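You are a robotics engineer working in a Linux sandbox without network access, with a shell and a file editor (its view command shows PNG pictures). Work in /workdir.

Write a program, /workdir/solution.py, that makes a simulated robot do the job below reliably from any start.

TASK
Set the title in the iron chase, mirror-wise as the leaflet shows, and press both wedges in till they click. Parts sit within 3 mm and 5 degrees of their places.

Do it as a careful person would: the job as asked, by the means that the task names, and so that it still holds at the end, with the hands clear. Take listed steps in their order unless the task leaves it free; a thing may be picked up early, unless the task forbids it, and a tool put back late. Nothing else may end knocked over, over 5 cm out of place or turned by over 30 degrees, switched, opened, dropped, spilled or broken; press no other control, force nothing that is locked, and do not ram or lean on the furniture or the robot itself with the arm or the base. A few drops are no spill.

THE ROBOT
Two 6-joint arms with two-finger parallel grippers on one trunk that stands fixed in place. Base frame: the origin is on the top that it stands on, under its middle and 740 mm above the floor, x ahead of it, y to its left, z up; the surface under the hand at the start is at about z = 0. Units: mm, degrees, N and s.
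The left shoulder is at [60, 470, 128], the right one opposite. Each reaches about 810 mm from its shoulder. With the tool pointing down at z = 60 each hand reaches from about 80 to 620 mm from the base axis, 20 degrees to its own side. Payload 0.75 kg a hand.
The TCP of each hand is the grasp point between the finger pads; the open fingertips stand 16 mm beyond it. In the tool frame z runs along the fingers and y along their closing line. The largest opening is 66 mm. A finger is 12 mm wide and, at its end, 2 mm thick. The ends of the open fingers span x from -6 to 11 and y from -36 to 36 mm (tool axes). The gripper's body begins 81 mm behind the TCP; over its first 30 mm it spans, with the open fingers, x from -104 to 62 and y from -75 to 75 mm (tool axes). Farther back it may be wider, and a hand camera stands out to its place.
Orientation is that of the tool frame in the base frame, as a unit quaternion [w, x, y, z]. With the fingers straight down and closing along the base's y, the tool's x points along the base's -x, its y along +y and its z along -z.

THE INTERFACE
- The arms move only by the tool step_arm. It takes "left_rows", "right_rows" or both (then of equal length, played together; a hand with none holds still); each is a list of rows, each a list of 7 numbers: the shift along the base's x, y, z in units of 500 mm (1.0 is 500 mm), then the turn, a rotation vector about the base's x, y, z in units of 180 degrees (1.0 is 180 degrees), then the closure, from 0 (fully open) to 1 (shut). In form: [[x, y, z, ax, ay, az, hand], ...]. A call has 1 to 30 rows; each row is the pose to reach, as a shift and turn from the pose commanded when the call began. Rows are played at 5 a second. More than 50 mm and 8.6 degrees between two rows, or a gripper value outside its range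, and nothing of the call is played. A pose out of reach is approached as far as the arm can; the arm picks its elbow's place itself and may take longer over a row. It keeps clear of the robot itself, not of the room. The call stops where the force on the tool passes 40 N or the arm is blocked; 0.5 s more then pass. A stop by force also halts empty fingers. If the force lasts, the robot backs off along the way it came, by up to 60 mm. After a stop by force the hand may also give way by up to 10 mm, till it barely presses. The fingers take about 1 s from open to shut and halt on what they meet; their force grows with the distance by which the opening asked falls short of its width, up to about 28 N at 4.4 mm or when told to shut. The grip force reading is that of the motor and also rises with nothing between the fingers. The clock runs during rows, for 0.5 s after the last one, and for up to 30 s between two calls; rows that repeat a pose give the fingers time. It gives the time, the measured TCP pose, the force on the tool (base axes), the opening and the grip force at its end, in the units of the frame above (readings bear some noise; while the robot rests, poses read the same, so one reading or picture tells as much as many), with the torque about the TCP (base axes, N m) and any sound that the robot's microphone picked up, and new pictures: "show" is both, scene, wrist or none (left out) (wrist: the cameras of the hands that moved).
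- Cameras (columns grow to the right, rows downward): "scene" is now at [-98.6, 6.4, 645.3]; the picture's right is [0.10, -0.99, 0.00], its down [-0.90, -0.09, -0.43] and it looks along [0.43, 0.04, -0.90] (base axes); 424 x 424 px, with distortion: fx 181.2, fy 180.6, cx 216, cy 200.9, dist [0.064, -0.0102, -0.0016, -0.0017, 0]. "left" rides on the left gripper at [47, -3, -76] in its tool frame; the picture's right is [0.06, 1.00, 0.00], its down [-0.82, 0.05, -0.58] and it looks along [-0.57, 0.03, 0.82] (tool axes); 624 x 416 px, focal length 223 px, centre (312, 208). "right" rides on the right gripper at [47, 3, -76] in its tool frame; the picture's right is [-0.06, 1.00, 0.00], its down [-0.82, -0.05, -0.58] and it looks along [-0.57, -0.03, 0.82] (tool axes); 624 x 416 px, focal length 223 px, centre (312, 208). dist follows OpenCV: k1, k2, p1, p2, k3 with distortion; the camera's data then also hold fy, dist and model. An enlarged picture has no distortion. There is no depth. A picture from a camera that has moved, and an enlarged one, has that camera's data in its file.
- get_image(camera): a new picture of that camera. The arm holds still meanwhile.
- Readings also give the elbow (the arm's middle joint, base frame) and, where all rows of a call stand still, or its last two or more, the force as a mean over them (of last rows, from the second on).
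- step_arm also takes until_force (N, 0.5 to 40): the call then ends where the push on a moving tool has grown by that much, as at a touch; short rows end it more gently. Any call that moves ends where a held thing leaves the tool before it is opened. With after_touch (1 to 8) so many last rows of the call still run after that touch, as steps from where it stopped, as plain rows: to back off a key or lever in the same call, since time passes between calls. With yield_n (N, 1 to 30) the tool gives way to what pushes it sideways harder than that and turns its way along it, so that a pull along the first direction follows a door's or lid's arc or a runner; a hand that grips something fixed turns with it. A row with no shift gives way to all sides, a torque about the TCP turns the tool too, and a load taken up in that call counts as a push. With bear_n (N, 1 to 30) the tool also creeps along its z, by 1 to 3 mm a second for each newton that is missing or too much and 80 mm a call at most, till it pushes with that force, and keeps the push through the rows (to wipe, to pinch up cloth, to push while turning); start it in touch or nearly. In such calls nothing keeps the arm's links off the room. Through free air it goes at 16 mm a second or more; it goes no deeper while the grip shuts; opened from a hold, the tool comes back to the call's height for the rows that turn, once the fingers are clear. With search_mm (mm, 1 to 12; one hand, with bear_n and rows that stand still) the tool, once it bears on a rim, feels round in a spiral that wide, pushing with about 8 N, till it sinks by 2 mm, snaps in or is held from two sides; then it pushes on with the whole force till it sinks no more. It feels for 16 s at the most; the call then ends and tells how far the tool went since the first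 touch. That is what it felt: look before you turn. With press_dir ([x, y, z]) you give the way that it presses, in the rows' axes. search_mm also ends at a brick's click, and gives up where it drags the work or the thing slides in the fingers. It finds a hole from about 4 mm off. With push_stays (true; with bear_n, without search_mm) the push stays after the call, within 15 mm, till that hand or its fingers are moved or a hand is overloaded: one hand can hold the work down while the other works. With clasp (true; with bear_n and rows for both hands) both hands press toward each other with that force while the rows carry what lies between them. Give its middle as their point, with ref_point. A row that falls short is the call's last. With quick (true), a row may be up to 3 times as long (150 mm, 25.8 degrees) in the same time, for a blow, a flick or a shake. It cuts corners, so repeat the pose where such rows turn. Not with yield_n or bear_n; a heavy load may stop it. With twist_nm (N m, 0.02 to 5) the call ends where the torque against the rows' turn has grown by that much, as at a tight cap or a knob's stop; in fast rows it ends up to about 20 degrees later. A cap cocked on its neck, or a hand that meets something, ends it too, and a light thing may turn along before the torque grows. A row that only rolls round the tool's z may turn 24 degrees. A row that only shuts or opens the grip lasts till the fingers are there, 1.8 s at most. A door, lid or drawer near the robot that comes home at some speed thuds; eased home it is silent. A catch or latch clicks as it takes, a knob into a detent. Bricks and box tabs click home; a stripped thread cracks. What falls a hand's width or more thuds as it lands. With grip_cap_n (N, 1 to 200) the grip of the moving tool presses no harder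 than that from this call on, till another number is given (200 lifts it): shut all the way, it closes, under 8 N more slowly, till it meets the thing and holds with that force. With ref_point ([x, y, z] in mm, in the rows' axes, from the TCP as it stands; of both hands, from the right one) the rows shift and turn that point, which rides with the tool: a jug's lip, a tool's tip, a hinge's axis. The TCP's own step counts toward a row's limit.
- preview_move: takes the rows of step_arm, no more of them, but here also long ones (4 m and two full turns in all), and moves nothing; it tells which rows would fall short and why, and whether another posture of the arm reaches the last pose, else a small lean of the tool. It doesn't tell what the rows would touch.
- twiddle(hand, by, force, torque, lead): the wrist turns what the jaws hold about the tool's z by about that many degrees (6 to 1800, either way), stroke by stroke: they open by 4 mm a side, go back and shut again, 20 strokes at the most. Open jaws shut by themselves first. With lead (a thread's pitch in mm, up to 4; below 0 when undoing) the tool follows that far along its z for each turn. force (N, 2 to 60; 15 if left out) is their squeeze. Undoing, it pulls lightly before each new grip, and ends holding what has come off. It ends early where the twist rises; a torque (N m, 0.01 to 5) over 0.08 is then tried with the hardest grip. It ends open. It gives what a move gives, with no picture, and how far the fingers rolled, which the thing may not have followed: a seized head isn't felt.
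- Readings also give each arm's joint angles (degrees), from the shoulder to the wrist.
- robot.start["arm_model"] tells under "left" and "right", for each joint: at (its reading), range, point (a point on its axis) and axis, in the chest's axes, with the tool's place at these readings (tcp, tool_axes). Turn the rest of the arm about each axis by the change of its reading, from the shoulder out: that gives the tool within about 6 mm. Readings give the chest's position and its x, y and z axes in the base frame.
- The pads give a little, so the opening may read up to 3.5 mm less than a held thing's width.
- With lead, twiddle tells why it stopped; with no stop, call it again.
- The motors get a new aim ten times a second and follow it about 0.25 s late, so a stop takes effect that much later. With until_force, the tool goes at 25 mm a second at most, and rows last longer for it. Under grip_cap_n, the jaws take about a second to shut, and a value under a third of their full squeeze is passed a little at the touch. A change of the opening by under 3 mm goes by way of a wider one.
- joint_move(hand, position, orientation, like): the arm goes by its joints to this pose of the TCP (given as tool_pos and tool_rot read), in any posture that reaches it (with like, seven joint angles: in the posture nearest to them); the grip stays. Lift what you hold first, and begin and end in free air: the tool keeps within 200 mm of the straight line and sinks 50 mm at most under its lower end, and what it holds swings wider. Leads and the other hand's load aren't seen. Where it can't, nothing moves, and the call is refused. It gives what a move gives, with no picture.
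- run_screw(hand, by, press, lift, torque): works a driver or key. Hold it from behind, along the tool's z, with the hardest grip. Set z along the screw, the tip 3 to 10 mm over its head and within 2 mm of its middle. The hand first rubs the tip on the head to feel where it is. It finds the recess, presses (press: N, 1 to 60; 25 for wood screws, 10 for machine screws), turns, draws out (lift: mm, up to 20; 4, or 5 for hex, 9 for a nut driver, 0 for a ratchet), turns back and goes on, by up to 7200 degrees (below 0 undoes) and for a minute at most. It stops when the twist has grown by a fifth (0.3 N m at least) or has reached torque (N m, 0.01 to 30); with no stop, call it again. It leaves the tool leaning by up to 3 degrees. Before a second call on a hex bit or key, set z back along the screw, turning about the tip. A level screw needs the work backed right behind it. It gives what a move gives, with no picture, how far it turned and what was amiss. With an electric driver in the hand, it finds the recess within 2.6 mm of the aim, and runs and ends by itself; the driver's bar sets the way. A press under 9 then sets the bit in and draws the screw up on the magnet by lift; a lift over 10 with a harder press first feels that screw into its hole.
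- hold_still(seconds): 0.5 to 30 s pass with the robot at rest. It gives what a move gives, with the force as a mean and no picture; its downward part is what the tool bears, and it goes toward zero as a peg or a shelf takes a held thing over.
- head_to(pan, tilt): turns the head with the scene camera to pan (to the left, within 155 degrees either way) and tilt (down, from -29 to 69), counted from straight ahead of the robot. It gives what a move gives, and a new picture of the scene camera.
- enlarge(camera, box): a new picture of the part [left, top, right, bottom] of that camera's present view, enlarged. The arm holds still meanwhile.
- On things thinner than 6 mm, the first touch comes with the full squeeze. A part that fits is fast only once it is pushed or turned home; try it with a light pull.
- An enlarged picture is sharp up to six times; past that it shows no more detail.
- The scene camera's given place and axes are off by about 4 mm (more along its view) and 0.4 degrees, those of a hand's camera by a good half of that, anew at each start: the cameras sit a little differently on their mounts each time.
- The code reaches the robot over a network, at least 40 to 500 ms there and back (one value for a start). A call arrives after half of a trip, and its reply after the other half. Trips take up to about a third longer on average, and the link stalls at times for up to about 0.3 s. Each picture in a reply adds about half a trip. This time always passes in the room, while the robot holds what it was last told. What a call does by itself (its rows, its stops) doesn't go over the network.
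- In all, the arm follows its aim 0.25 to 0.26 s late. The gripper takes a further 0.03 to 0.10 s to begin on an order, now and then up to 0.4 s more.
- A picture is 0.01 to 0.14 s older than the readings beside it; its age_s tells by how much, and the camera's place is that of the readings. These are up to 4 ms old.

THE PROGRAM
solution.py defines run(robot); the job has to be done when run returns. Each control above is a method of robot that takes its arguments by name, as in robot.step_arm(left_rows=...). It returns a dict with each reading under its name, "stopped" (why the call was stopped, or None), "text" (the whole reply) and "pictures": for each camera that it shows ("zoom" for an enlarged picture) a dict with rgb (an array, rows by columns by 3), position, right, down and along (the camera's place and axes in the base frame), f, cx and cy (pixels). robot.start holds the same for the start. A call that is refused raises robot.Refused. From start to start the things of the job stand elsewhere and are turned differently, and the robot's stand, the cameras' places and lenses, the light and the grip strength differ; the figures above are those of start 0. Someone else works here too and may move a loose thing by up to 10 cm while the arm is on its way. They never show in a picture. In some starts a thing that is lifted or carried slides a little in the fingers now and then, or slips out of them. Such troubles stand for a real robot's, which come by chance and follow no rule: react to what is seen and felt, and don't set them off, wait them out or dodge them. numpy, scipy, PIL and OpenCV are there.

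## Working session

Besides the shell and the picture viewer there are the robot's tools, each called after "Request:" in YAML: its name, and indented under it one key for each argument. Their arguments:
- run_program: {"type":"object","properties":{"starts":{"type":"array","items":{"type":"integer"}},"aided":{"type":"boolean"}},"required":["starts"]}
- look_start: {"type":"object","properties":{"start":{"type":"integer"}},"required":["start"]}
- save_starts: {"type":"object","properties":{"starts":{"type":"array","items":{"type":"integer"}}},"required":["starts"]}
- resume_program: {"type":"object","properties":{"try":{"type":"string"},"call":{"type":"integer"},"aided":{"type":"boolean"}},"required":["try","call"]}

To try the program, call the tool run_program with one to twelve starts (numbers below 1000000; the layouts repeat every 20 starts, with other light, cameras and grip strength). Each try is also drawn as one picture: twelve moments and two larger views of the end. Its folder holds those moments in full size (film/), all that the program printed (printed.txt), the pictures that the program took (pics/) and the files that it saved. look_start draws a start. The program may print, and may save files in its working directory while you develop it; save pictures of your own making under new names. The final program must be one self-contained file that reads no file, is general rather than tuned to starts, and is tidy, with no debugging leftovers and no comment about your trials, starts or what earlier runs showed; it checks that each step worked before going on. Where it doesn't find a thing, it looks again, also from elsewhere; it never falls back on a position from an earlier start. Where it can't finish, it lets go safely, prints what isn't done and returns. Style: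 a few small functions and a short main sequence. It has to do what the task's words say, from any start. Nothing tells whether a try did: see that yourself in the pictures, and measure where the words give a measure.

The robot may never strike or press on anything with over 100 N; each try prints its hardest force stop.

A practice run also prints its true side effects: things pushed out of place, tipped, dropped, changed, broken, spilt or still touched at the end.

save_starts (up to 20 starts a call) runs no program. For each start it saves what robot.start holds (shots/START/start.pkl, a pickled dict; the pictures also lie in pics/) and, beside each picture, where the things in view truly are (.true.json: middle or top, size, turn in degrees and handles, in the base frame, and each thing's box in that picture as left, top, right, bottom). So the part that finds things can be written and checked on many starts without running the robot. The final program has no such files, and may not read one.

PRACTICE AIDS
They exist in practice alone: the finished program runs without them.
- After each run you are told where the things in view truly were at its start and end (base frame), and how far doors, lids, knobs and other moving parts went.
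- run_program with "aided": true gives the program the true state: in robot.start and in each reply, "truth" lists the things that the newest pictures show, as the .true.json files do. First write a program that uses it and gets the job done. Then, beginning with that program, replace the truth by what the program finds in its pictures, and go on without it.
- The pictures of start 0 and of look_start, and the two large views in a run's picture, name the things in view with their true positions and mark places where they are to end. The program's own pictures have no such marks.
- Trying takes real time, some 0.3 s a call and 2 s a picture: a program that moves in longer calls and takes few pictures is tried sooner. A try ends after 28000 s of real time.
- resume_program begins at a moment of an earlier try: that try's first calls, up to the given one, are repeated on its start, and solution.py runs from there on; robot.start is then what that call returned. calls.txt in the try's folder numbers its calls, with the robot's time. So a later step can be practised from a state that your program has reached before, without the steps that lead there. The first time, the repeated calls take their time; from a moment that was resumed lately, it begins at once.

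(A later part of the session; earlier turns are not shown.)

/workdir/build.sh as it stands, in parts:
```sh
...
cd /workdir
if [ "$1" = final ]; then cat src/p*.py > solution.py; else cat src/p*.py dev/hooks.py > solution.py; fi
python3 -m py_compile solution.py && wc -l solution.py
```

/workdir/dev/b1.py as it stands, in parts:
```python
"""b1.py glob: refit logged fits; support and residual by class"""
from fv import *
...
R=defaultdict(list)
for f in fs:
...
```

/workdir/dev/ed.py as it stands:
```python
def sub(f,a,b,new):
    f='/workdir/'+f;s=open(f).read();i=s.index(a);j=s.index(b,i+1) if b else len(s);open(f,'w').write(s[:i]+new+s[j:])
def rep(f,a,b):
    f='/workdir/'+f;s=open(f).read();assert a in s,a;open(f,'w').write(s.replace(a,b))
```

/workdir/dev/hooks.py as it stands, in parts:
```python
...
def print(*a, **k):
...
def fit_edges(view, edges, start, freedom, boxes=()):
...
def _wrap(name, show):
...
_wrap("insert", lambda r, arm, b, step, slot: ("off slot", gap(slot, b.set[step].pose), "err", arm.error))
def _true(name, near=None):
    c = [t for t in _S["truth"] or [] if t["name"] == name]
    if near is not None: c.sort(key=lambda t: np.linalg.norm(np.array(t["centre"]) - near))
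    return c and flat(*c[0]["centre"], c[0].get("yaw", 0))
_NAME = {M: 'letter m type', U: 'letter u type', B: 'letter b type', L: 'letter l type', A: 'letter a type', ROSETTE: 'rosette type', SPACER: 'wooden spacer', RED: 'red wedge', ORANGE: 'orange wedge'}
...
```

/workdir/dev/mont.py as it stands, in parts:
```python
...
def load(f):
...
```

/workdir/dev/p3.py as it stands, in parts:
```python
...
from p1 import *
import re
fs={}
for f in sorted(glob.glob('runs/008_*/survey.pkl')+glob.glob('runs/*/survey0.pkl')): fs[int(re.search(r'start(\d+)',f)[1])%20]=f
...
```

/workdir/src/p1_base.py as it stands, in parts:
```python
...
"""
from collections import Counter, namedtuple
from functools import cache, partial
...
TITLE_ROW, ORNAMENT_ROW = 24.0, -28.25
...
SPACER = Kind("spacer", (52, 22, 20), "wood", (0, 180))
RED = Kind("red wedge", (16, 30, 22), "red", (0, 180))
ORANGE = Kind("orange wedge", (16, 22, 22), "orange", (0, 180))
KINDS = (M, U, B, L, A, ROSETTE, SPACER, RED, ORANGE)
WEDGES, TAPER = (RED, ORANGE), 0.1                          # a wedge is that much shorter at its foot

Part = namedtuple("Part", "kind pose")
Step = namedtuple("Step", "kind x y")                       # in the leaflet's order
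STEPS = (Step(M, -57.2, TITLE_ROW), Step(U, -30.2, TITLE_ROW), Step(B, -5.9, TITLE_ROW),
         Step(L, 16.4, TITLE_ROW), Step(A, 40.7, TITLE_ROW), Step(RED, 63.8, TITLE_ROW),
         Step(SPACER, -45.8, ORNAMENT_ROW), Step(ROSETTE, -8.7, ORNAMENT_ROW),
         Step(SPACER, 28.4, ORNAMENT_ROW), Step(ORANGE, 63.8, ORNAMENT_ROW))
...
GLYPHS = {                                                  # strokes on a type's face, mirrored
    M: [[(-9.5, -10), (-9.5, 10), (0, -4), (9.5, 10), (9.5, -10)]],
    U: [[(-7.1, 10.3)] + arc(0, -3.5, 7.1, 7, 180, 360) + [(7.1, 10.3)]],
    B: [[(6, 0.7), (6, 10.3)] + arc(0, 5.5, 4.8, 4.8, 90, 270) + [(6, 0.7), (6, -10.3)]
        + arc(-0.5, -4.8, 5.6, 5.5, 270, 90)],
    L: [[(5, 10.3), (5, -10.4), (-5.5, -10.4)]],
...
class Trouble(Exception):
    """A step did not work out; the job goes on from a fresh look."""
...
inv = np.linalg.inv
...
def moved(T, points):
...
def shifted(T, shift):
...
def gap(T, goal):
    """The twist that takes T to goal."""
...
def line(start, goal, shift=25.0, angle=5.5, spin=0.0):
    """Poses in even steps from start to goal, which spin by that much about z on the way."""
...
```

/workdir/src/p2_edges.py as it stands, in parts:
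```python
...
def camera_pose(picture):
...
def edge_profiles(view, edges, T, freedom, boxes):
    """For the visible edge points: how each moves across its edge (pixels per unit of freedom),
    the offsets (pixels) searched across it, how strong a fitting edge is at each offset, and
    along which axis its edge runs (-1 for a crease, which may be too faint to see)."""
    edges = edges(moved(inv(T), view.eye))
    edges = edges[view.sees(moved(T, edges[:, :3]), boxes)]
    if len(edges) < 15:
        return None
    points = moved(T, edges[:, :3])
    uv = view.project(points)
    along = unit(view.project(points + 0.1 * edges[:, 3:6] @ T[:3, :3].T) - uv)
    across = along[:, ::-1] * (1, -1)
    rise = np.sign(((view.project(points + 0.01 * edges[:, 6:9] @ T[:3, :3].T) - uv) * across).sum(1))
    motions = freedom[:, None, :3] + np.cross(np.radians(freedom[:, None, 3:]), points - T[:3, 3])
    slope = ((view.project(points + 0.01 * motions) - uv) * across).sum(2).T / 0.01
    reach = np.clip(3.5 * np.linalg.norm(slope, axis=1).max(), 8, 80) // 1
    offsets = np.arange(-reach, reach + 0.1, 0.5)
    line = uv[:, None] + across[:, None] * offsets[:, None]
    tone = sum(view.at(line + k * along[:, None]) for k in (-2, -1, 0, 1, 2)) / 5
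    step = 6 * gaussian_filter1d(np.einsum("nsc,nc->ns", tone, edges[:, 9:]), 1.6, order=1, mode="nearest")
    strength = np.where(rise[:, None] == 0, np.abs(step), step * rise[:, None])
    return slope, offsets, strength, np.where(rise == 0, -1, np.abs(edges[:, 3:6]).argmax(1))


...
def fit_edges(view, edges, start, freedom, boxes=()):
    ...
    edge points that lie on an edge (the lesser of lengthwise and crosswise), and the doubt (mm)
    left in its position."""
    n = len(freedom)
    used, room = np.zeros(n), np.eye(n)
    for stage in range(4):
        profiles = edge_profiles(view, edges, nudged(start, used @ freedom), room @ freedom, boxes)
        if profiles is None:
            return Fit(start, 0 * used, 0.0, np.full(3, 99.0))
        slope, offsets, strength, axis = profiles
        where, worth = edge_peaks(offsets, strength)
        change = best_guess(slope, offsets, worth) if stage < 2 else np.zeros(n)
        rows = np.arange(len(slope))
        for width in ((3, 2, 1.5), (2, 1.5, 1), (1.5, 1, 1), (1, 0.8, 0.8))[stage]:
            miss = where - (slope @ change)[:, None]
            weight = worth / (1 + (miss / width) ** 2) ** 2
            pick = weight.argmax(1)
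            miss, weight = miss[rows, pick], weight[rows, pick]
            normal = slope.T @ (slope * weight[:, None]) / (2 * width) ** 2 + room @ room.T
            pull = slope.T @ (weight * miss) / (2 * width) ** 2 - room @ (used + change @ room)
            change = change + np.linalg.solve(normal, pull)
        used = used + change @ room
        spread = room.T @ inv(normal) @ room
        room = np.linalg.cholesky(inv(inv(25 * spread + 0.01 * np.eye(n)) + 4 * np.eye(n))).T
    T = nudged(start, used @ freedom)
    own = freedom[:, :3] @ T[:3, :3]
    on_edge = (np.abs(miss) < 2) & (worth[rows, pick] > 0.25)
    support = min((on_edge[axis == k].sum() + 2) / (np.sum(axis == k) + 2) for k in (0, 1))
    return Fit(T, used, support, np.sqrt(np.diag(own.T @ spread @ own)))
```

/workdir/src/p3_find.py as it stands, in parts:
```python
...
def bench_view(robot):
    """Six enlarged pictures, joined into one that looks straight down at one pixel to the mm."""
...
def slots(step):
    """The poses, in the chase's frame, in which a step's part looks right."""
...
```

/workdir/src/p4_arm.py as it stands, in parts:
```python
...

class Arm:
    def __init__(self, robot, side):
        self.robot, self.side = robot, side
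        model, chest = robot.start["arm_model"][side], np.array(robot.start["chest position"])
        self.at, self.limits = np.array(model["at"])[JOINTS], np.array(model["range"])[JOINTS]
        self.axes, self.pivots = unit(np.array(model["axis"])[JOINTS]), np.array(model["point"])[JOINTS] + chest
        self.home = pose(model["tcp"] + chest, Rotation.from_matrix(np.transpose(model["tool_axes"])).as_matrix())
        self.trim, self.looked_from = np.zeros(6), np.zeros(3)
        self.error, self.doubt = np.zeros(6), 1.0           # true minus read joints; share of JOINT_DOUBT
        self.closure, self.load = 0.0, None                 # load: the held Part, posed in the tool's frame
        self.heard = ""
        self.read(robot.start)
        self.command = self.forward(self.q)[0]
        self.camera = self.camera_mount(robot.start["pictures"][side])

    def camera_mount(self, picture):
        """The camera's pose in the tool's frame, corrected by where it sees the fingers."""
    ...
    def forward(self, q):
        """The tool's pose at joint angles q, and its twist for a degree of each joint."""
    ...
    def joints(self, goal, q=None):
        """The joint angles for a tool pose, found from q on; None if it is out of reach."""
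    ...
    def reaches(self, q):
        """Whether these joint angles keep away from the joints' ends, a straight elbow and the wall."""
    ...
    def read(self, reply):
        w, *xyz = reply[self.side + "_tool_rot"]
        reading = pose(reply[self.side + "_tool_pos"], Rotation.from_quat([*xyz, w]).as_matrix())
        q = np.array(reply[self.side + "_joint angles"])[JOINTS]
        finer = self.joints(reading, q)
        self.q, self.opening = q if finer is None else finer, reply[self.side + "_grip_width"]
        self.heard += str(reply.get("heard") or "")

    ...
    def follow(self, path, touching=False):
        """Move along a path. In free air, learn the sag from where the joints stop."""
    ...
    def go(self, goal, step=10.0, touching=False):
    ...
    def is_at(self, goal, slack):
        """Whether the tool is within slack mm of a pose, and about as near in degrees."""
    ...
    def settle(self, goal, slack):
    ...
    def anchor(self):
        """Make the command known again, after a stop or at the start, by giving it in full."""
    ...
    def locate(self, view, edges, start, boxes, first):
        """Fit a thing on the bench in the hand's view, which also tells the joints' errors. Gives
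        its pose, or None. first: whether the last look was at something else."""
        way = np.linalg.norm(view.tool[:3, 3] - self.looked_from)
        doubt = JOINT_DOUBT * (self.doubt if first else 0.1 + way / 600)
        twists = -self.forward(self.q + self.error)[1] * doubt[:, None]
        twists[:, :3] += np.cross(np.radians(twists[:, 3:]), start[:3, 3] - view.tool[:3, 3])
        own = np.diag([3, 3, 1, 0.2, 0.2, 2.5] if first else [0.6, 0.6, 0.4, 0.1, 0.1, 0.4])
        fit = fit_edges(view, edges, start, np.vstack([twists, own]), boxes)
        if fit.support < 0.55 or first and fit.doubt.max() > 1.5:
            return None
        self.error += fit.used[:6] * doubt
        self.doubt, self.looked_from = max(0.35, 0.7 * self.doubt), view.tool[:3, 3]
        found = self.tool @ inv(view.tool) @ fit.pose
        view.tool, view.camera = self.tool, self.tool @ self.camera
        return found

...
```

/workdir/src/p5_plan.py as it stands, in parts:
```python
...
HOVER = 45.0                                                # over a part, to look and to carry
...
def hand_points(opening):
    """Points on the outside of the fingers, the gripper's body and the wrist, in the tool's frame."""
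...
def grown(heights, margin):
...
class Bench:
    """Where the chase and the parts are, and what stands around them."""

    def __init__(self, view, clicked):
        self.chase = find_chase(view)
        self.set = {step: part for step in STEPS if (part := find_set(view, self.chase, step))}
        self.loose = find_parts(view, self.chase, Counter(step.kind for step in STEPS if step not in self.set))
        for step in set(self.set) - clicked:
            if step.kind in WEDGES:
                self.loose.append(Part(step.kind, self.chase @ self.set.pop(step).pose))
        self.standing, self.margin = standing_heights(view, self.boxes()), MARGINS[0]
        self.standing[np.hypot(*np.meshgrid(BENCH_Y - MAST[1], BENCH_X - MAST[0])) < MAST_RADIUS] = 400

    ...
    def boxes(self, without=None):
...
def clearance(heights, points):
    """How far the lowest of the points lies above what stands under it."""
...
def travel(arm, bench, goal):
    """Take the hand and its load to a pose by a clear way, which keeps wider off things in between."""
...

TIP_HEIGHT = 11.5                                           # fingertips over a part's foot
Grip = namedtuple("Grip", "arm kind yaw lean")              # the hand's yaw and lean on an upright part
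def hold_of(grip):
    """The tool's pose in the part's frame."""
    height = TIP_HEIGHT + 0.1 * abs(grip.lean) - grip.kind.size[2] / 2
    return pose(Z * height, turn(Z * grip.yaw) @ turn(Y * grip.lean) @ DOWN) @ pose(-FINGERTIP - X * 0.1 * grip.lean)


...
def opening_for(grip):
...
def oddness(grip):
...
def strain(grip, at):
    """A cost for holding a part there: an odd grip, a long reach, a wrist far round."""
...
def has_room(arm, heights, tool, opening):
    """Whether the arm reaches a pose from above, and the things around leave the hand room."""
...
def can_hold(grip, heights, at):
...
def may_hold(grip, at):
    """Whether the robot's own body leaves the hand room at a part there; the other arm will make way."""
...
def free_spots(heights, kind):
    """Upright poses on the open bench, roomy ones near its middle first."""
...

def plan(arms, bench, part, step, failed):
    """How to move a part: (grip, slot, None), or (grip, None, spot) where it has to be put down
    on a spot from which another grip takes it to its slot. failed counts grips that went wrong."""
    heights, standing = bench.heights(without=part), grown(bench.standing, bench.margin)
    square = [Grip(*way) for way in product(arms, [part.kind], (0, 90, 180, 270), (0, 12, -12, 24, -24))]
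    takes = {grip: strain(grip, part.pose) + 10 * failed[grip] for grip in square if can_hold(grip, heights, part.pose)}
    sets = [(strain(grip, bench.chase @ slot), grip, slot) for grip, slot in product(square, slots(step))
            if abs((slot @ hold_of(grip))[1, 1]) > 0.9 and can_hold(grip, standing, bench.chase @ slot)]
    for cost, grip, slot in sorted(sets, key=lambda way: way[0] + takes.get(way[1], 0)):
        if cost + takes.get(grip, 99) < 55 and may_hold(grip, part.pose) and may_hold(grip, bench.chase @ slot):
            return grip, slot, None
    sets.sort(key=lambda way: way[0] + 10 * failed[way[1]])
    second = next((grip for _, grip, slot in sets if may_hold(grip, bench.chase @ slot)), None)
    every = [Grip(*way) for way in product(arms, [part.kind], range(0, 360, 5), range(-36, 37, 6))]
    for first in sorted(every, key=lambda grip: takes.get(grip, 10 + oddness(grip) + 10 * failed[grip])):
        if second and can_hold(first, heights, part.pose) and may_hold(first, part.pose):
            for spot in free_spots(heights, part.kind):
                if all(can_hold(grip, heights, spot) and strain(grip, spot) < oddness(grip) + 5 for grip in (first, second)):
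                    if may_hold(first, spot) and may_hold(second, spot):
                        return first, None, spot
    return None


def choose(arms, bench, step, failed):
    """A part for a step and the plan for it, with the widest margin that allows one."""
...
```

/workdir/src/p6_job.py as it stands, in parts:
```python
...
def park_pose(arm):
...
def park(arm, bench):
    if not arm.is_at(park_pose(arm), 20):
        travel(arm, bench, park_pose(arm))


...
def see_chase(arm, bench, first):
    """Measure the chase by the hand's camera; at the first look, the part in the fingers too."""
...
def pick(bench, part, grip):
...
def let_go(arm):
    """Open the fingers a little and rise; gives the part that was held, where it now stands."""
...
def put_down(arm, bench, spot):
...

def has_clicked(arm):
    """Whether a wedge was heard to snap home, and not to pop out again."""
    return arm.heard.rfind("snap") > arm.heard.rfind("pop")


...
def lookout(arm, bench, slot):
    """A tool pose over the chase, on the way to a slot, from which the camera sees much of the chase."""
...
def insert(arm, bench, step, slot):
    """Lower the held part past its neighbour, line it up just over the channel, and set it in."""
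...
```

```bash
cd /workdir; cp -r src src_023; python3 - <<'E'
exec(open('dev/ed.py').read())
rep('src/p1_base.py','WEDGES, TAPER = (RED, ORANGE), 0.1  ','WEDGES, TAPER = (RED, ORANGE), 0.15 ')
rep('src/p2_edges.py','''    the offsets (pixels) searched across it, how strong a fitting edge is at each offset, and
    along which axis its edge runs (-1 for a crease, which may be too faint to see)."""''','''    the offsets (pixels) searched across it, how strong a fitting edge is at each offset, along
    which axis its edge runs (-1 for a crease, which may be too faint to see), and pixels to the mm."""''')
rep('src/p2_edges.py','''    return slope, offsets, strength, np.where(rise == 0, -1, np.abs(edges[:, 3:6]).argmax(1))''','''    axis = np.where(rise == 0, -1, np.abs(edges[:, 3:6]).argmax(1))
    return slope, offsets, strength, axis, view.lens["f"] / moved(inv(view.camera), points)[:, 2]''')
rep('src/p2_edges.py','slope, offsets, strength, axis = profiles','slope, offsets, strength, axis, scale = profiles')
rep('src/p2_edges.py','on_edge = (np.abs(miss) < 2)','on_edge = (np.abs(miss) < np.maximum(1.2 * scale, 2))')
E
python3 dev/b1.py '023_start[1-5]' 2>&1 | tail -12 & python3 dev/b2.py '023_start[1-5]' -r | grep -v chase; wait
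```

```text
chase              n 187 sup 0.93 min 0.59 (023_start1/fit080) res 0.84  dz -0.30 dxy 0.25
orange wedge       n  16 sup 1.00 min 1.00 (023_start1/fit076) res 0.45  dz 0.59 dxy 0.25
orange wedge held  n  22 sup 0.98 min 0.58 (023_start2/fit075) res 0.71  dz -0.00 dxy 0.30
red wedge          n  22 sup 1.00 min 1.00 (023_start1/fit039) res 0.53  dz 0.11 dxy 0.19
red wedge held     n  46 sup 0.98 min 0.67 (023_start3/fit042) res 0.64  dz 0.09 dxy 0.28
spacer             n  19 sup 0.98 min 0.79 (023_start3/fit067) res 0.46  dz 0.05 dxy 0.05
spacer held        n  31 sup 0.83 min 0.66 (023_start2/fit065) res 0.81  dz -0.01 dxy 0.08
type               n  65 sup 0.94 min 0.03 (023_start1/fit017) res 0.47  dz -0.63 dxy 0.27
type held          n  65 sup 0.95 min 0.12 (023_start5/fit017) res 0.42  dz -0.19 dxy 0.12
orange wedge x top outl n 16 +0.02 (-0.11 +0.18) w 0.99
orange wedge y bot outl n 38 -0.02 (-0.09 +0.22) w 0.97
orange wedge y top crease n 38 -0.01 (-0.06 +0.07) w 0.89
orange wedge y top outl n 38 -0.03 (-0.48 +0.08) w 0.96
orange wedge z  outl n 38 +0.12 (-0.01 +0.46) w 0.96
red wedge x top outl n 22 +0.02 (-0.10 +0.11) w 1.00
red wedge y bot outl n 68 -0.01 (-0.08 +0.21) w 1.00
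red wedge y top crease n 68 -0.02 (-0.29 +0.05) w 0.82
red wedge y top outl n 68 -0.06 (-0.43 +0.09) w 1.00
red wedge z  outl n 68 +0.06 (-0.02 +0.36) w 1.00
spacer x top outl n 50 -0.00 (-0.13 +0.08) w 0.93
spacer y bot outl n 47 -0.04 (-0.34 +0.08) w 0.76
spacer y top crease n 47 -0.01 (-0.09 +0.01) w 0.93
spacer y top outl n 50 -0.01 (-0.18 +1.63) w 0.62
spacer z  outl n 47 +0.03 (-0.08 +0.18) w 0.66
type x top outl n 103 -0.02 (-0.11 +0.06) w 0.94
type y bot outl n 127 -0.02 (-0.09 +0.09) w 0.96
type y top outl n 127 -0.02 (-0.09 +0.07) w 0.97
type y top rim n 127 +0.00 (-0.04 +0.06) w 1.00
type z  outl n 130 -0.01 (-0.09 +0.05) w 0.96
```

```bash
cd /workdir; grep -h REPLY runs/02[23]*/log.txt | sed -E 's/^ *[0-9.]+ //' | cut -c1-150 | sort | uniq -c | sort -rn | head -20; grep -h "enlarge keys" runs/023_start1/log.txt | cut -c1-600; grep -v preview runs/023_start8/log.txt | sed -E 's/ +/ /g; s/trim \[[^]]*\]//; s/array//g' | grep -A24 "CHOOSE.*spacer" | head -50 | cut -c1-190
```

```text
     27 REPLY step_arm None {'heard': 'snap'}
     10 REPLY step_arm None {'heard': 'pop'}
      6 REPLY step_arm stopped in row 8 (left hand): the arm was blocked (upper arm on something outside); the commanded pose is now the measured one {'the le
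      4 REPLY step_arm None {'hardest press of base, trunk or arm so far': '43 N', 'stops so far': 5}
      4 REPLY step_arm None {'hardest press of base, trunk or arm so far': '43 N', 'stops so far': 4}
      4 REPLY step_arm None {'hardest press of base, trunk or arm so far': '43 N', 'stops so far': 3}
      3 REPLY step_arm None {'stops so far': 1}
      3 REPLY step_arm None {'hardest press of base, trunk or arm so far': '43 N', 'stops so far': 7}
      2 REPLY step_arm stopped in row 7 (left hand): the arm was blocked (upper arm on something outside); the commanded pose is now the measured one {'the le
      2 REPLY step_arm stopped in row 6 (right hand): the held thing left the tool; the commanded pose is now the measured one {'stopped in row 6 (right hand)
      2 REPLY step_arm None {'the left upper arm leant on something, up to 7 N': '', 'hardest press of base, trunk or arm so far': '43 N', 'stops so far': 6}
      2 REPLY step_arm None {'hardest press of base, trunk or arm so far': '43 N', 'stops so far': 6}
      2 REPLY step_arm None {'hardest press of base, trunk or arm so far': '43 N', 'stops so far': 2}
      2 REPLY joint_move None {'the left upper arm leant on something, up to 13 N': '', 'hardest press of base, trunk or arm so far': '43 N', 'stops so far': 
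      1 REPLY step_arm stopped in row 20 (right hand): the held thing left the tool; the commanded pose is now the measured one {'stopped in row 20 (right han
      1 REPLY step_arm stopped in row 15 (left hand): the held thing left the tool; the commanded pose is now the measured one {'stopped in row 15 (left hand)
      1 REPLY step_arm None {'the left upper arm leant on something, up to 7 N': '', 'hardest press of base, trunk or arm so far': '43 N', 'stops so far': 7}
      1 REPLY step_arm None {'the left upper arm leant on something, up to 7 N': '', 'hardest press of base, trunk or arm so far': '43 N', 'stops so far': 2}
      1 REPLY step_arm None {'the left upper arm leant on something, up to 6 N': '', 'hardest press of base, trunk or arm so far': '43 N', 'stops so far': 2}
      1 REPLY step_arm None {'the left upper arm leant on something, up to 4 N': '', 'stops so far': 1}
  10.3 enlarge keys ['stopped', 'text', '4.12 times; it has an f, cx and cy of its own', 'truth', 'pictures']
 274.4 CHOOSE call 161 cpu 1.1 ('spacer', 'left', 180, 0, 'margin', 8, ([376., 119.]), 'direct')
 280.8 move left n 13 to [373.9 117.5 72.5] miss [-0.2 0.5 -1.8 -0.1 0.1 -0.1]  w 34.6
 280.8 fit 47 spacer sup 1.00 doubt [0.1 0.1 0.5] chg [-2.5 7.9 -0.6 1. 0.4 -2.3]
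 282.8 move left n 3 to [373. 120.5 49.5] miss [ 0.4 -0.6 0.8 0.2 -0.2 0.1]  w 34.6
 284.4 move left n 3 to [373. 120.5 27.5] miss [-0.2 -1.5 0.4 0.1 0. -0. ]  w 34.6
 284.4 fit 48 spacer sup 1.00 doubt [0.1 0.1 0.3] chg [ 0.5 0.1 -0.5 0. -0.1 -0.1]
 286.1 move left n 1 to [373. 120.5 27.4] miss [-1.1 -0.7 -0.7 0.1 0.1 0. ]  w 34.6
 289.7 move left n 5 to [373. 120.5 72.4] miss [-0.7 -0.2 -0.9 0.3 0.5 0. ]  w 20.8
 289.7 fit 49 spacer held sup 0.60 doubt [0.1 0.1 0.4] chg [ 0. 0.1 -0.2 -0.6 0.7 -0.2]
 289.7 fit 50 spacer held sup 0.59 doubt [0.1 0.1 0.4] chg [-0.1 0.1 -1.1 -0.7 0.6 -0.1]
 289.7 fit 51 spacer held sup 0.60 doubt [0.1 0.1 0.4] chg [ 0. 0.1 -0.2 -0.6 0.7 -0.2]
 289.7 PICK call 171 cpu 1.4 ('held', ([ 1.3, -0.1, -0.3, -0.1, -0.8, 0.2]), 'err', ([ 0.8, 1.1, -1.3, -2.1, 1.3, 3.5]))
 294.4 move left n 13 to [141.1 155.6 79.7] miss [ 1.9 0.3 1.3 -0.2 -0.1 -0.2]  w 20.8
 294.4 fit 52 spacer held sup 0.94 doubt [0.1 0.1 0.3] chg [ 0.3 0. 0.2 0.4 0.1 -0.1]
 294.4 fit 53 chase sup 0.95 doubt [0.1 0.2 0.2] chg [-0.4 -4.5 2.1 -0.4 -0.1 0.7]
 294.4 SEE_CHASE call 173 cpu 0.4 est [ 43.7 -32.1 62.2] yaw -1.0 true [ 43.1 -31.3 61. ] yaw 179.0
 297.9 move left n 9 to [151.2 72.8 68.2] miss [-1.7 0.4 -2.3 0.4 0.4 0. ]  w 20.8
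 299.7 move left n 3 to [151.2 72.8 50.2] miss [-0.4 -0.2 -0.5 -0.2 -0.1 -0.1]  w 20.8
 299.7 fit 54 chase sup 0.90 doubt [2.2 0.1 0.2] chg [-0.1 -1. -0.4 -0.2 0. 0.2]
 299.7 SEE_CHASE call 176 cpu 0.2 est [-41.2 -28. 32.7] yaw -0.3 true [-43.2 -27.3 33. ] yaw 180.0
 301.2 move left n 1 to [151.8 68.9 50.2] miss [-1. 1.4 -0.1 -0.2 0. 0.4]  w 20.8
 302.4 move left n 1 to [151.8 68.9 50.2] miss [-0.3 -0.2 0.6 0.1 -0. 0.1]  w 20.8
 304.5 move left n 5 to [151.8 68.9 32.2] miss [-0.3 0.4 6.9 0.2 0.1 -0. ] touch  w 20.8
 304.5 fit 55 chase sup 0.62 doubt [0.6 0.1 0.2] chg [-0.4 0.8 -0.1 0.1 0.1 -0.1]
 304.5 SEE_CHASE call 180 cpu 0.2 est [-46. -28.2 22.1] yaw 0.1 true [-47.3 -27.7 23. ] yaw 180.0
--
 351.3 CHOOSE call 206 cpu 1.6 ('spacer', 'left', 0, 0, 'margin', 8, ([272.7, 98.3]), 'direct')
 360.4 move right n 25 to [ 270. -440. 240.] miss [ 0. 1. -1.8 0.1 0.4 0.3]  w 30.1
 366.5 move left n 17 to [275. 99.4 72.5] miss [-1.1 -0.2 -3.4 0.3 0.3 -0.1]  w 34.7
 366.5 fit 63 spacer sup 1.00 doubt [0.1 0.1 0.5] chg [-5.9 3.2 0.2 0.4 0.5 -0.3]
 368.5 move left n 3 to [272.2 100.5 49.5] miss [ 1.8 -0.2 -0. 0.3 0.1 0.2]  w 34.7
 370.1 move left n 3 to [272.2 100.5 27.5] miss [-0.2 0.2 -0.5 0. 0. -0.1]  w 34.7
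 370.1 fit 64 spacer sup 1.00 doubt [0.1 0.1 0.3] chg [-0.5 -0.1 -0. -0. 0.1 -0.2]
 373.8 move left n 5 to [272.2 100.5 72.5] miss [ 0.6 1. -1. 0.1 -0.3 0.1]  w 20.8
 373.8 fit 65 spacer held sup 0.79 doubt [0.1 0.1 0.4] chg [ 0.3 0.3 -0.3 0.3 -0.9 -0.1]
 373.8 PICK call 217 cpu 1.1 ('held', ([ 0.1, 0.2, -1. , 0.1, -0.8, 0.1]), 'err', ([ 0.6, 1.2, -1.2, -2.6, 1. , 3.5]))
 380.5 move left n 21 to [141.2 155.6 79.5] miss [ 0. -0.7 1.4 -0.3 -0.3 0.1]  w 20.8
 380.5 fit 66 spacer held sup 0.74 doubt [0.2 0.1 0.3] chg [-0. 0.1 -0.3 1.7 0.3 -0.1]
 380.5 fit 67 chase sup 0.96 doubt [0.1 0.2 0.3] chg [ 1.8 -3.4 0.6 -0.3 -0.3 0.5]
 380.5 SEE_CHASE call 220 cpu 0.4 est [ 42.3 -27.5 63.6] yaw 179.6 true [ 41.6 -27.1 62. ] yaw 180.0
 382.5 move left n 2 to [142.3 147. 67.9] miss [-0.7 0.3 -1.5 0.5 0.3 -0.2]  w 20.8
 384.1 move left n 3 to [142.3 147. 49.9] miss [-0.3 0.3 -0.1 0.1 0.1 -0.3]  w 20.8
 384.1 fit 68 chase sup 0.83 doubt [0.1 0.2 0.2] chg [ 0. -0.2 0.3 -0. -0. -0. ]
 384.1 SEE_CHASE call 223 cpu 0.2 est [ 33. -28. 32.7] yaw 179.7 true [ 32.4 -27.8 32. ] yaw 180.0
 385.7 move left n 1 to [142.8 143. 49.9] miss [ 0.5 0.8 -1.3 0.3 -0. 0.2]  w 20.8
 387.8 move left n 5 to [142.8 143. 31.9] miss [-0.1 0.1 3.2 0.1 0.1 -0.1] touch  w 20.8
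 387.8 fit 69 chase sup 0.79 doubt [0.1 0.1 0.2] chg [-0.2 -0. -0.4 0. -0. -0.1]
 387.8 SEE_CHASE call 226 cpu 0.2 est [ 28.6 -28.3 18.6] yaw -180.0 true [ 27.4 -28.1 18. ] yaw 180.0
 391.2 move left n 4 to [145. 143.3 70. ] miss [ 0.2 -0.1 0.8 -0.2 -0.1 -0. ]  w 29.8
 391.2 INSERT call 228 cpu 1.4 ('off slot', ([ 0.2, -0. , 0.6, 0.1, -0.1, 0. ]), 'err', ([ 0.6, 1.2, -1.1, -2.3, 1.3, 3.2]))
```

```bash
cd /workdir; python3 - <<'E'
import sys;sys.path.insert(0,'dev')
from lib import *
for s in (1,2,3,4):
    d=pickle.load(open(f'runs/023_start{s}/survey0.pkl','rb'));w=d['wide'];C=camera_pose(w)
    print(w['position'],w['f'],d['tiles'][0]['rgb'].shape,d['tiles'][0]['f'])
    out=[]
    for t in d['tiles']:
        Ct=camera_pose(t);h,wd=t['rgb'].shape[:2];r=Ct[:3,:3]@np.array([(wd/2-t['cx'])/t['f'],(h/2-t['cy'])/t['f'],1]);out.append((Ct[:3,3]-r*Ct[2,3]/r[2])[:2].round())
    print(out)
for s in range(0,20,3):
    st=pickle.load(open(f'shots/{s}/start.pkl','rb'));print(st['head pan, tilt'],st['pictures']['scene']['position'])
E
for r in runs/023_start*; do grep -v preview $r/log.txt | grep -B4 "held thing left" | sed -E 's/ +/ /g; s/trim \[[^]]*\]//; s/array//g; s/doubt \[[^]]*\]//' | cut -c1-130; echo; done | cat -s
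```

```text
[-92.7   0.1 650.4] 206.5 (424, 424, 3) 850.6
[array([402., 410.]), array([402.,  80.]), array([ 403., -255.]), array([114., 337.]), array([114.,  65.]), array([ 114., -210.])]
[-92.8   0.1 650.4] 168.9 (424, 424, 3) 861.3
[array([400., 410.]), array([401.,  81.]), array([ 402., -254.]), array([114., 337.]), array([114.,  66.]), array([ 114., -210.])]
[-92.7   0.1 650.5] 179.1 (424, 424, 3) 862.2
[array([403., 409.]), array([404.,  81.]), array([ 404., -256.]), array([115., 336.]), array([114.,  66.]), array([ 114., -211.])]
[-92.8  -0.  650.5] 189.5 (424, 424, 3) 853.7
[array([401., 408.]), array([401.,  80.]), array([ 401., -255.]), array([115., 336.]), array([115.,  66.]), array([ 115., -210.])]
[5.9, 64.6] [-98.6   6.4 645.3]
[1.6, 67.2] [-101.6    1.7  642.6]
[4.4, 68.0] [-102.8    4.4  641.8]
[12.5, 54.8] [-88.6  15.8 656.9]
[1.7, 58.4] [-91.    2.1 652.4]
[4.7, 59.6] [-90.3   5.8 647.2]
[2.8, 58.3] [-90.9   3.4 652.4]

 40.1 fit 2 letter M sup 0.90  chg [-1.1 0.4 0.4 0.1 0.1 0.1]
 44.4 move right n 5 to [ 147.4 -210. 72.5] miss [-0.1 -0.1 1.8 0. 0.2 0.1]  w 29.5
 44.4 fit 3 letter M held sup 1.00  chg [-0.3 0.1 -0.1 -0. -0.5 -0.1]
 44.4 PICK call 21 cpu 1.1 ('held', ([-0.9, -0.1, -1. , -0. , 0.5, 0.1]), 'err', ([-0.2, -0.1, -0.1, 1.1, 0.5, -0.1]))
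 50.9 REPLY step_arm stopped in row 20 (right hand): the held thing left the tool; the commanded pose is now the measured one {'st

 35.1 move right n 3 to [ 289.8 -245.7 27.1] miss [-0.8 -0.4 0.1 -0. -0.1 -0. ]  w 42.1
 35.1 fit 2 letter M sup 0.81  chg [-0.7 1.3 0.9 0.2 -0. 0.1]
 36.6 move right n 1 to [ 289.4 -245.5 27.2] miss [-0.2 -1.8 -1.2 -0.3 -0. -0.1]  w 42.1
 37.7 move right n 1 to [ 289.4 -245.5 27.2] miss [ 0.1 0.1 1.2 0.3 -0.1 0. ]  w 42.1
 41.2 REPLY step_arm stopped in row 6 (right hand): the held thing left the tool; the commanded pose is now the measured one {'sto

 283.7 move left n 1 to [157.9 198.4 27.5] miss [ 0.4 0.5 1.1 -0.2 -0.1 -0. ]  w 43.3
 287.2 move left n 5 to [157.9 198.4 72.5] miss [-0.7 -0.7 0.2 -0.2 -0. 0.2]  w 28.8
 287.2 fit 33 letter L held sup 1.00  chg [ 0. -0.2 -0.7 -0. 0.4 0. ]
 287.2 PICK call 146 cpu 1.6 ('held', ([-0.8, 0.2, 2.3, 0.1, -0.6, -0. ]), 'err', ([ 0.3, -0.3, -0. , -0.6, -0.1, -0.3]))
 291.8 REPLY step_arm stopped in row 15 (left hand): the held thing left the tool; the commanded pose is now the measured one {'st
--
 489.1 fit 63 rosette sup 1.00  chg [-0.4 0.2 1.2 0. 0. 0.1]
 490.7 move right n 1 to [ 366.6 -177.5 27.4] miss [-0.1 0.4 2. 0.1 -0.2 0.4]  w 34.8
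 491.9 move right n 1 to [ 366.6 -177.5 27.4] miss [ 1.2 1.5 0.5 0.3 -0.4 -0.3]  w 34.8
 493.2 move right n 1 to [ 366.6 -177.5 27.4] miss [ 0.2 0.6 0.5 0.1 -0.1 -0.1]  w 34.8
 496.9 REPLY step_arm stopped in row 6 (right hand): the held thing left the tool; the commanded pose is now the measured one {'st
```

```bash
cd /workdir; python3 - <<'E'
exec(open('dev/ed.py').read())
rep('src/p1_base.py','Step(M, -57.2, TITLE_ROW)','Step(M, -55.7, TITLE_ROW)')
rep('src/p1_base.py','Step(SPACER, -45.8, ORNAMENT_ROW)','Step(SPACER, -43.8, ORNAMENT_ROW)')
rep('src/p1_base.py','from collections import','import re\nfrom collections import')

# ear
rep('src/p4_arm.py','''class Arm:
    def __init__(self, robot, side):
        self.robot, self.side = robot, side''','''class Ear:
    """Notes in which steps a wedge was heard to snap home, and not to pop out again."""

    def __init__(self):
        self.step, self.clicked = None, set()

    def listen(self, reply):
        for sound in re.findall("snap|pop", str(reply.get("heard"))):
            (self.clicked.add if sound == "snap" else self.clicked.discard)(self.step)


class Arm:
    def __init__(self, robot, side, ear):
        self.robot, self.side, self.ear = robot, side, ear''')
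rep('src/p4_arm.py','''        self.heard = ""
''','')
rep('src/p4_arm.py','''        self.heard += str(reply.get("heard") or "")''','''        self.ear.listen(reply)''')
rep('src/p4_arm.py','if fit.support < 0.55 or first and fit.doubt.max() > 1.5:','if fit.support < (0.55 if first else 0.4) or first and fit.doubt.max() > 2.5:')

rep('src/p5_plan.py','''    def __init__(self, view, clicked):''','''    def __init__(self, view):''')
rep('src/p5_plan.py','''        for step in set(self.set) - clicked:
            if step.kind in WEDGES:
                self.loose.append(Part(step.kind, self.chase @ self.set.pop(step).pose))
''','')
rep('src/p5_plan.py','''TIP_HEIGHT = 11.5                                           # fingertips over a part's foot''','''GRIP_DEPTH = 8.5                                            # fingertips under a part's top''')
rep('src/p5_plan.py','height = TIP_HEIGHT + 0.1 * abs(grip.lean) - grip.kind.size[2] / 2','height = grip.kind.size[2] / 2 - GRIP_DEPTH + 0.1 * abs(grip.lean)')
sub('src/p5_plan.py','def plan(arms','    every = ','''def square_grips(arms, kind):
    return [Grip(*way) for way in product(arms, [kind], (0, 90, 180, 270), (0, 12, -12, 24, -24))]


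def setting_grips(arms, bench, step, failed):
    """(cost, grip, slot) for the grips across the channel that have room at a step's slot, best first."""
    standing = grown(bench.standing, bench.margin)
    return sorted(((strain(grip, bench.chase @ slot) + 10 * failed[grip], grip, slot)
                   for grip, slot in product(square_grips(arms, step.kind), slots(step))
                   if abs((slot @ hold_of(grip))[1, 1]) > 0.9 and can_hold(grip, standing, bench.chase @ slot)),
                  key=lambda way: way[0])


def plan(arms, bench, part, step, failed):
    """How to move a part: (grip, slot, None), or (grip, None, spot) where it has to be put down
    on a spot from which another grip takes it to its slot. failed counts grips that went wrong."""
    heights, sets = bench.heights(without=part), setting_grips(arms, bench, step, failed)
    takes = {grip: strain(grip, part.pose) for grip in square_grips(arms, part.kind) if can_hold(grip, heights, part.pose)}
    for cost, grip, slot in sorted(sets, key=lambda way: way[0] + takes.get(way[1], 0)):
        if cost + takes.get(grip, 99) < 55 and may_hold(grip, part.pose) and may_hold(grip, bench.chase @ slot):
            return grip, slot, None
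    second = next((grip for _, grip, slot in sets if may_hold(grip, bench.chase @ slot)), None)
''')
rep('src/p5_plan.py','key=lambda grip: takes.get(grip, 10 + oddness(grip) + 10 * failed[grip])','key=lambda grip: takes.get(grip, 10 + oddness(grip)) + 10 * failed[grip]')

sub('src/p6_job.py','def has_clicked',None,'''def lookout(arm, bench, slot, hold):
    """A tool pose over the chase, on the way to a slot, from which the camera sees much of the chase."""
    facing, heights = np.sign((slot @ hold)[0, 0]), bench.heights()
    for share in (1, 0.7, 0.4, 0):
        aside = share * facing * max(40 - facing * slot[0, 3], 0)
        tool = bench.chase @ shifted(slot, (aside, 0, HOVER)) @ hold
        if arm.reaches(arm.joints(tool)) and clearance(heights, moved(tool, hand_points(arm.opening))) > 15:
            break
    return tool


def is_seated(arm, bench, step, slot):
    """Whether the part that was just let go has come to rest upright on the floor of its channel."""
    view = see_chase(arm, bench, first=False)
    there = bench.chase @ bench.set.pop(step).pose
    freedom = np.diag([2, 0.7, 2.5, 4, 5, 2]).reshape(6, 2, 3) @ bench.chase[:3, :3].T
    fit = fit_edges(view, partial(part_edges, step.kind), there, freedom.reshape(6, 6), bench.boxes())
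    off = gap(slot, inv(bench.chase) @ fit.pose)
    if fit.support < 0.5 or (np.abs(off[2:5]) > (4, 7, 7)).any():
        return False
    bench.set[step] = Part(step.kind, shifted(slot, X * off[0]))
    return True


def insert(arm, bench, step, slot):
    """Lower the held part past its neighbour, line it up just over the channel, and set it in."""
    def aim(aside, up):
        return bench.chase @ shifted(slot, (aside, 0, up)) @ inv(arm.load.pose)

    for attempt in range(4):
        travel(arm, bench, lookout(arm, bench, slot, inv(arm.load.pose)))
        see_chase(arm, bench, first=True)
        arm.settle(aim(6, 33), slack=2)
        arm.go(aim(6, 15), step=6)
        see_chase(arm, bench, first=False)
        arm.settle(aim(0.7 * attempt, 15), slack=1)
        arm.go(aim(0.7 * attempt, -3 - attempt), step=4, touching=True)
        see_chase(arm, bench, first=False)
        if gap(aim(0, 0), arm.tool)[2] < 6.5:
            load, gripped = arm.load, arm.tool
            bench.set[step] = Part(step.kind, inv(bench.chase) @ let_go(arm).pose)
            if is_seated(arm, bench, step, slot):
                return
            arm.go(gripped, touching=True)
            arm.grip(0)
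            arm.load = load
        arm.go(shifted(arm.tool, Z * HOVER), step=6)
    raise Trouble(f"the {step.kind.name} does not go into its channel")


def make_way(arms, bench, arm):
    for other in arms:
        if other is not arm:
            park(other, bench)


def set_part(arms, bench, step, failed):
    """Bring a step's part into its slot, by way of a spot on the bench if need be."""
    for _ in range(3):
        part, grip, slot, spot = choose(arms, bench, step, failed)
        make_way(arms, bench, grip.arm)
        failed[grip] += 1
        pick(bench, part, grip)
        if spot is None:
            insert(grip.arm, bench, step, slot)
        else:
            put_down(grip.arm, bench, spot)
        failed[grip] -= 1
        if step in bench.set:
            return
    raise Trouble(f"the {step.kind.name} can't be turned the right way")


def press(arms, bench, step, failed):
    """Press a wedge that stands in its slot down with the shut fingertips, harder and harder, till it clicks."""
    for _, grip, slot in setting_grips(arms, bench, step, failed):
        if may_hold(grip, bench.chase @ slot):
            break
    else:
        raise Trouble(f"no way to press the {step.kind.name}")
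    arm, touch = grip.arm, shifted(hold_of(grip), Z * GRIP_DEPTH)
    make_way(arms, bench, arm)
    failed[grip] += 1
    arm.grip(opening_for(grip))
    travel(arm, bench, lookout(arm, bench, slot, hold_of(grip)))
    see_chase(arm, bench, first=True)
    arm.go(bench.chase @ shifted(slot, Z * 10) @ touch)
    see_chase(arm, bench, first=False)
    arm.grip(0)
    for depth in (8, 14, 20, 26, 32):
        if step not in arm.ear.clicked:
            arm.settle(bench.chase @ shifted(slot, Z * 8) @ touch, slack=1.3)
            arm.go(bench.chase @ shifted(slot, -Z * depth) @ touch, step=4, touching=True)
    arm.go(bench.chase @ shifted(slot, Z * 30) @ touch)
    if step not in arm.ear.clicked:
        raise Trouble(f"the {step.kind.name} does not click")


def clear_hand(arm, bench):
    """Rise, put down what is still held, and go to the side."""
    if arm.load and arm.opening < 5:
        arm.load = None
    if arm.tool[2, 3] < 60:
        if arm.load is None:
            arm.grip(arm.opening + 9)
        arm.go(shifted(arm.tool, Z * (75 - arm.tool[2, 3])))
    if arm.load:
        heights, held = bench.heights(), inv(arm.load.pose)
        spots = (spot for spot in free_spots(heights, arm.load.kind) if has_room(arm, heights, spot @ held, arm.opening + 9))
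        put_down(arm, bench, next(spots))
    park(arm, bench)


def undone(bench, ear):
    return [step for step in STEPS if not bench or step not in bench.set or step.kind in WEDGES and step not in ear.clicked]


def run(robot):
    ear, bench, failed, setbacks = Ear(), None, Counter(), Counter()
    arms = [Arm(robot, side, ear) for side in ("left", "right")]
    while max(setbacks.values(), default=0) < 6:
        try:
            for arm in arms:
                clear_hand(arm, bench)
            bench = Bench(bench_view(robot))
            if not undone(bench, ear):
                print("The title is set, and both wedges have clicked.")
                return
            for ear.step in undone(bench, ear):
                if ear.step not in bench.set:
                    set_part(arms, bench, ear.step, failed)
                if ear.step in undone(bench, ear):
                    press(arms, bench, ear.step, failed)
        except (Trouble, robot.Refused) as trouble:
            print("Looking again:", trouble)
        setbacks[ear.step] += 1
    for arm in arms:
        clear_hand(arm, bench)
    print("Not done:", ", ".join(step.kind.name for step in undone(bench, ear)))


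''')
rep('src/p6_job.py','''    if not arm.is_at(park_pose(arm), 20):
        travel(arm, bench, park_pose(arm))''','''    if bench is None:
        arm.follow(line(arm.tool, park_pose(arm)))
    elif not arm.is_at(park_pose(arm), 20):
        travel(arm, bench, park_pose(arm))''')
rep('src/p4_arm.py','''        self.command = self.forward(self.q)[0]
        self.camera = self.camera_mount(robot.start["pictures"][side])''','''        self.camera = self.camera_mount(robot.start["pictures"][side])
        self.anchor()''')
rep('dev/hooks.py','''def _true(''','''_wrap("is_seated", lambda r, arm, b, step, slot: (r, step.kind.name, _rel(step.kind, b, slot)))
_wrap("press", lambda r, *a: "")
def _rel(kind, b, slot):
    c, p = _true("iron chase"), _true(_NAME[kind], (b.chase @ slot)[:3, 3])
    return "true %s" % ((inv(c) @ p)[:3, 3] + Z * (9 - 1.5 * (kind in GLYPHS)) - slot[:3, 3]) if len(c) and len(p) else ""
def _true(''')
E
grep -n "Bench(\|Arm(" dev/*.py | head; ./build.sh
```

```text
dev/p1.py:5:def getbench(f): return Bench(bench_view(FakeRobot(f)),set())
dev/p1.py:11:    arms=[Arm(R,s) for s in('left','right')]
dev/p3.py:14:    R.start=pickle.load(open(f'shots/{s}/start.pkl','rb'));arms=[Arm(R,x) for x in('left','right')];b=getbench(f);o=[];t0=time.time()
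dev/p3d.py:14:    R.start=pickle.load(open(f'shots/{s}/start.pkl','rb'));arms=[Arm(R,x) for x in('left','right')];b=getbench(f);o=[];t0=time.time()
dev/p4.py:3:    R.start=pickle.load(open(f'shots/{s}/start.pkl','rb'));arms=[Arm(R,x) for x in('left','right')]
dev/t3.py:4:    a=Arm(R,side)
dev/t4.py:6:        a=Arm(R,side);G.append(np.r_[a.camera[:3,3]-(inv(a.tool)@camera_pose(R.start['pictures'][side]))[:3,3],a.camera[:3,3]*(1,1 if side=='left' else -1,1)])
1265 solution.py
```

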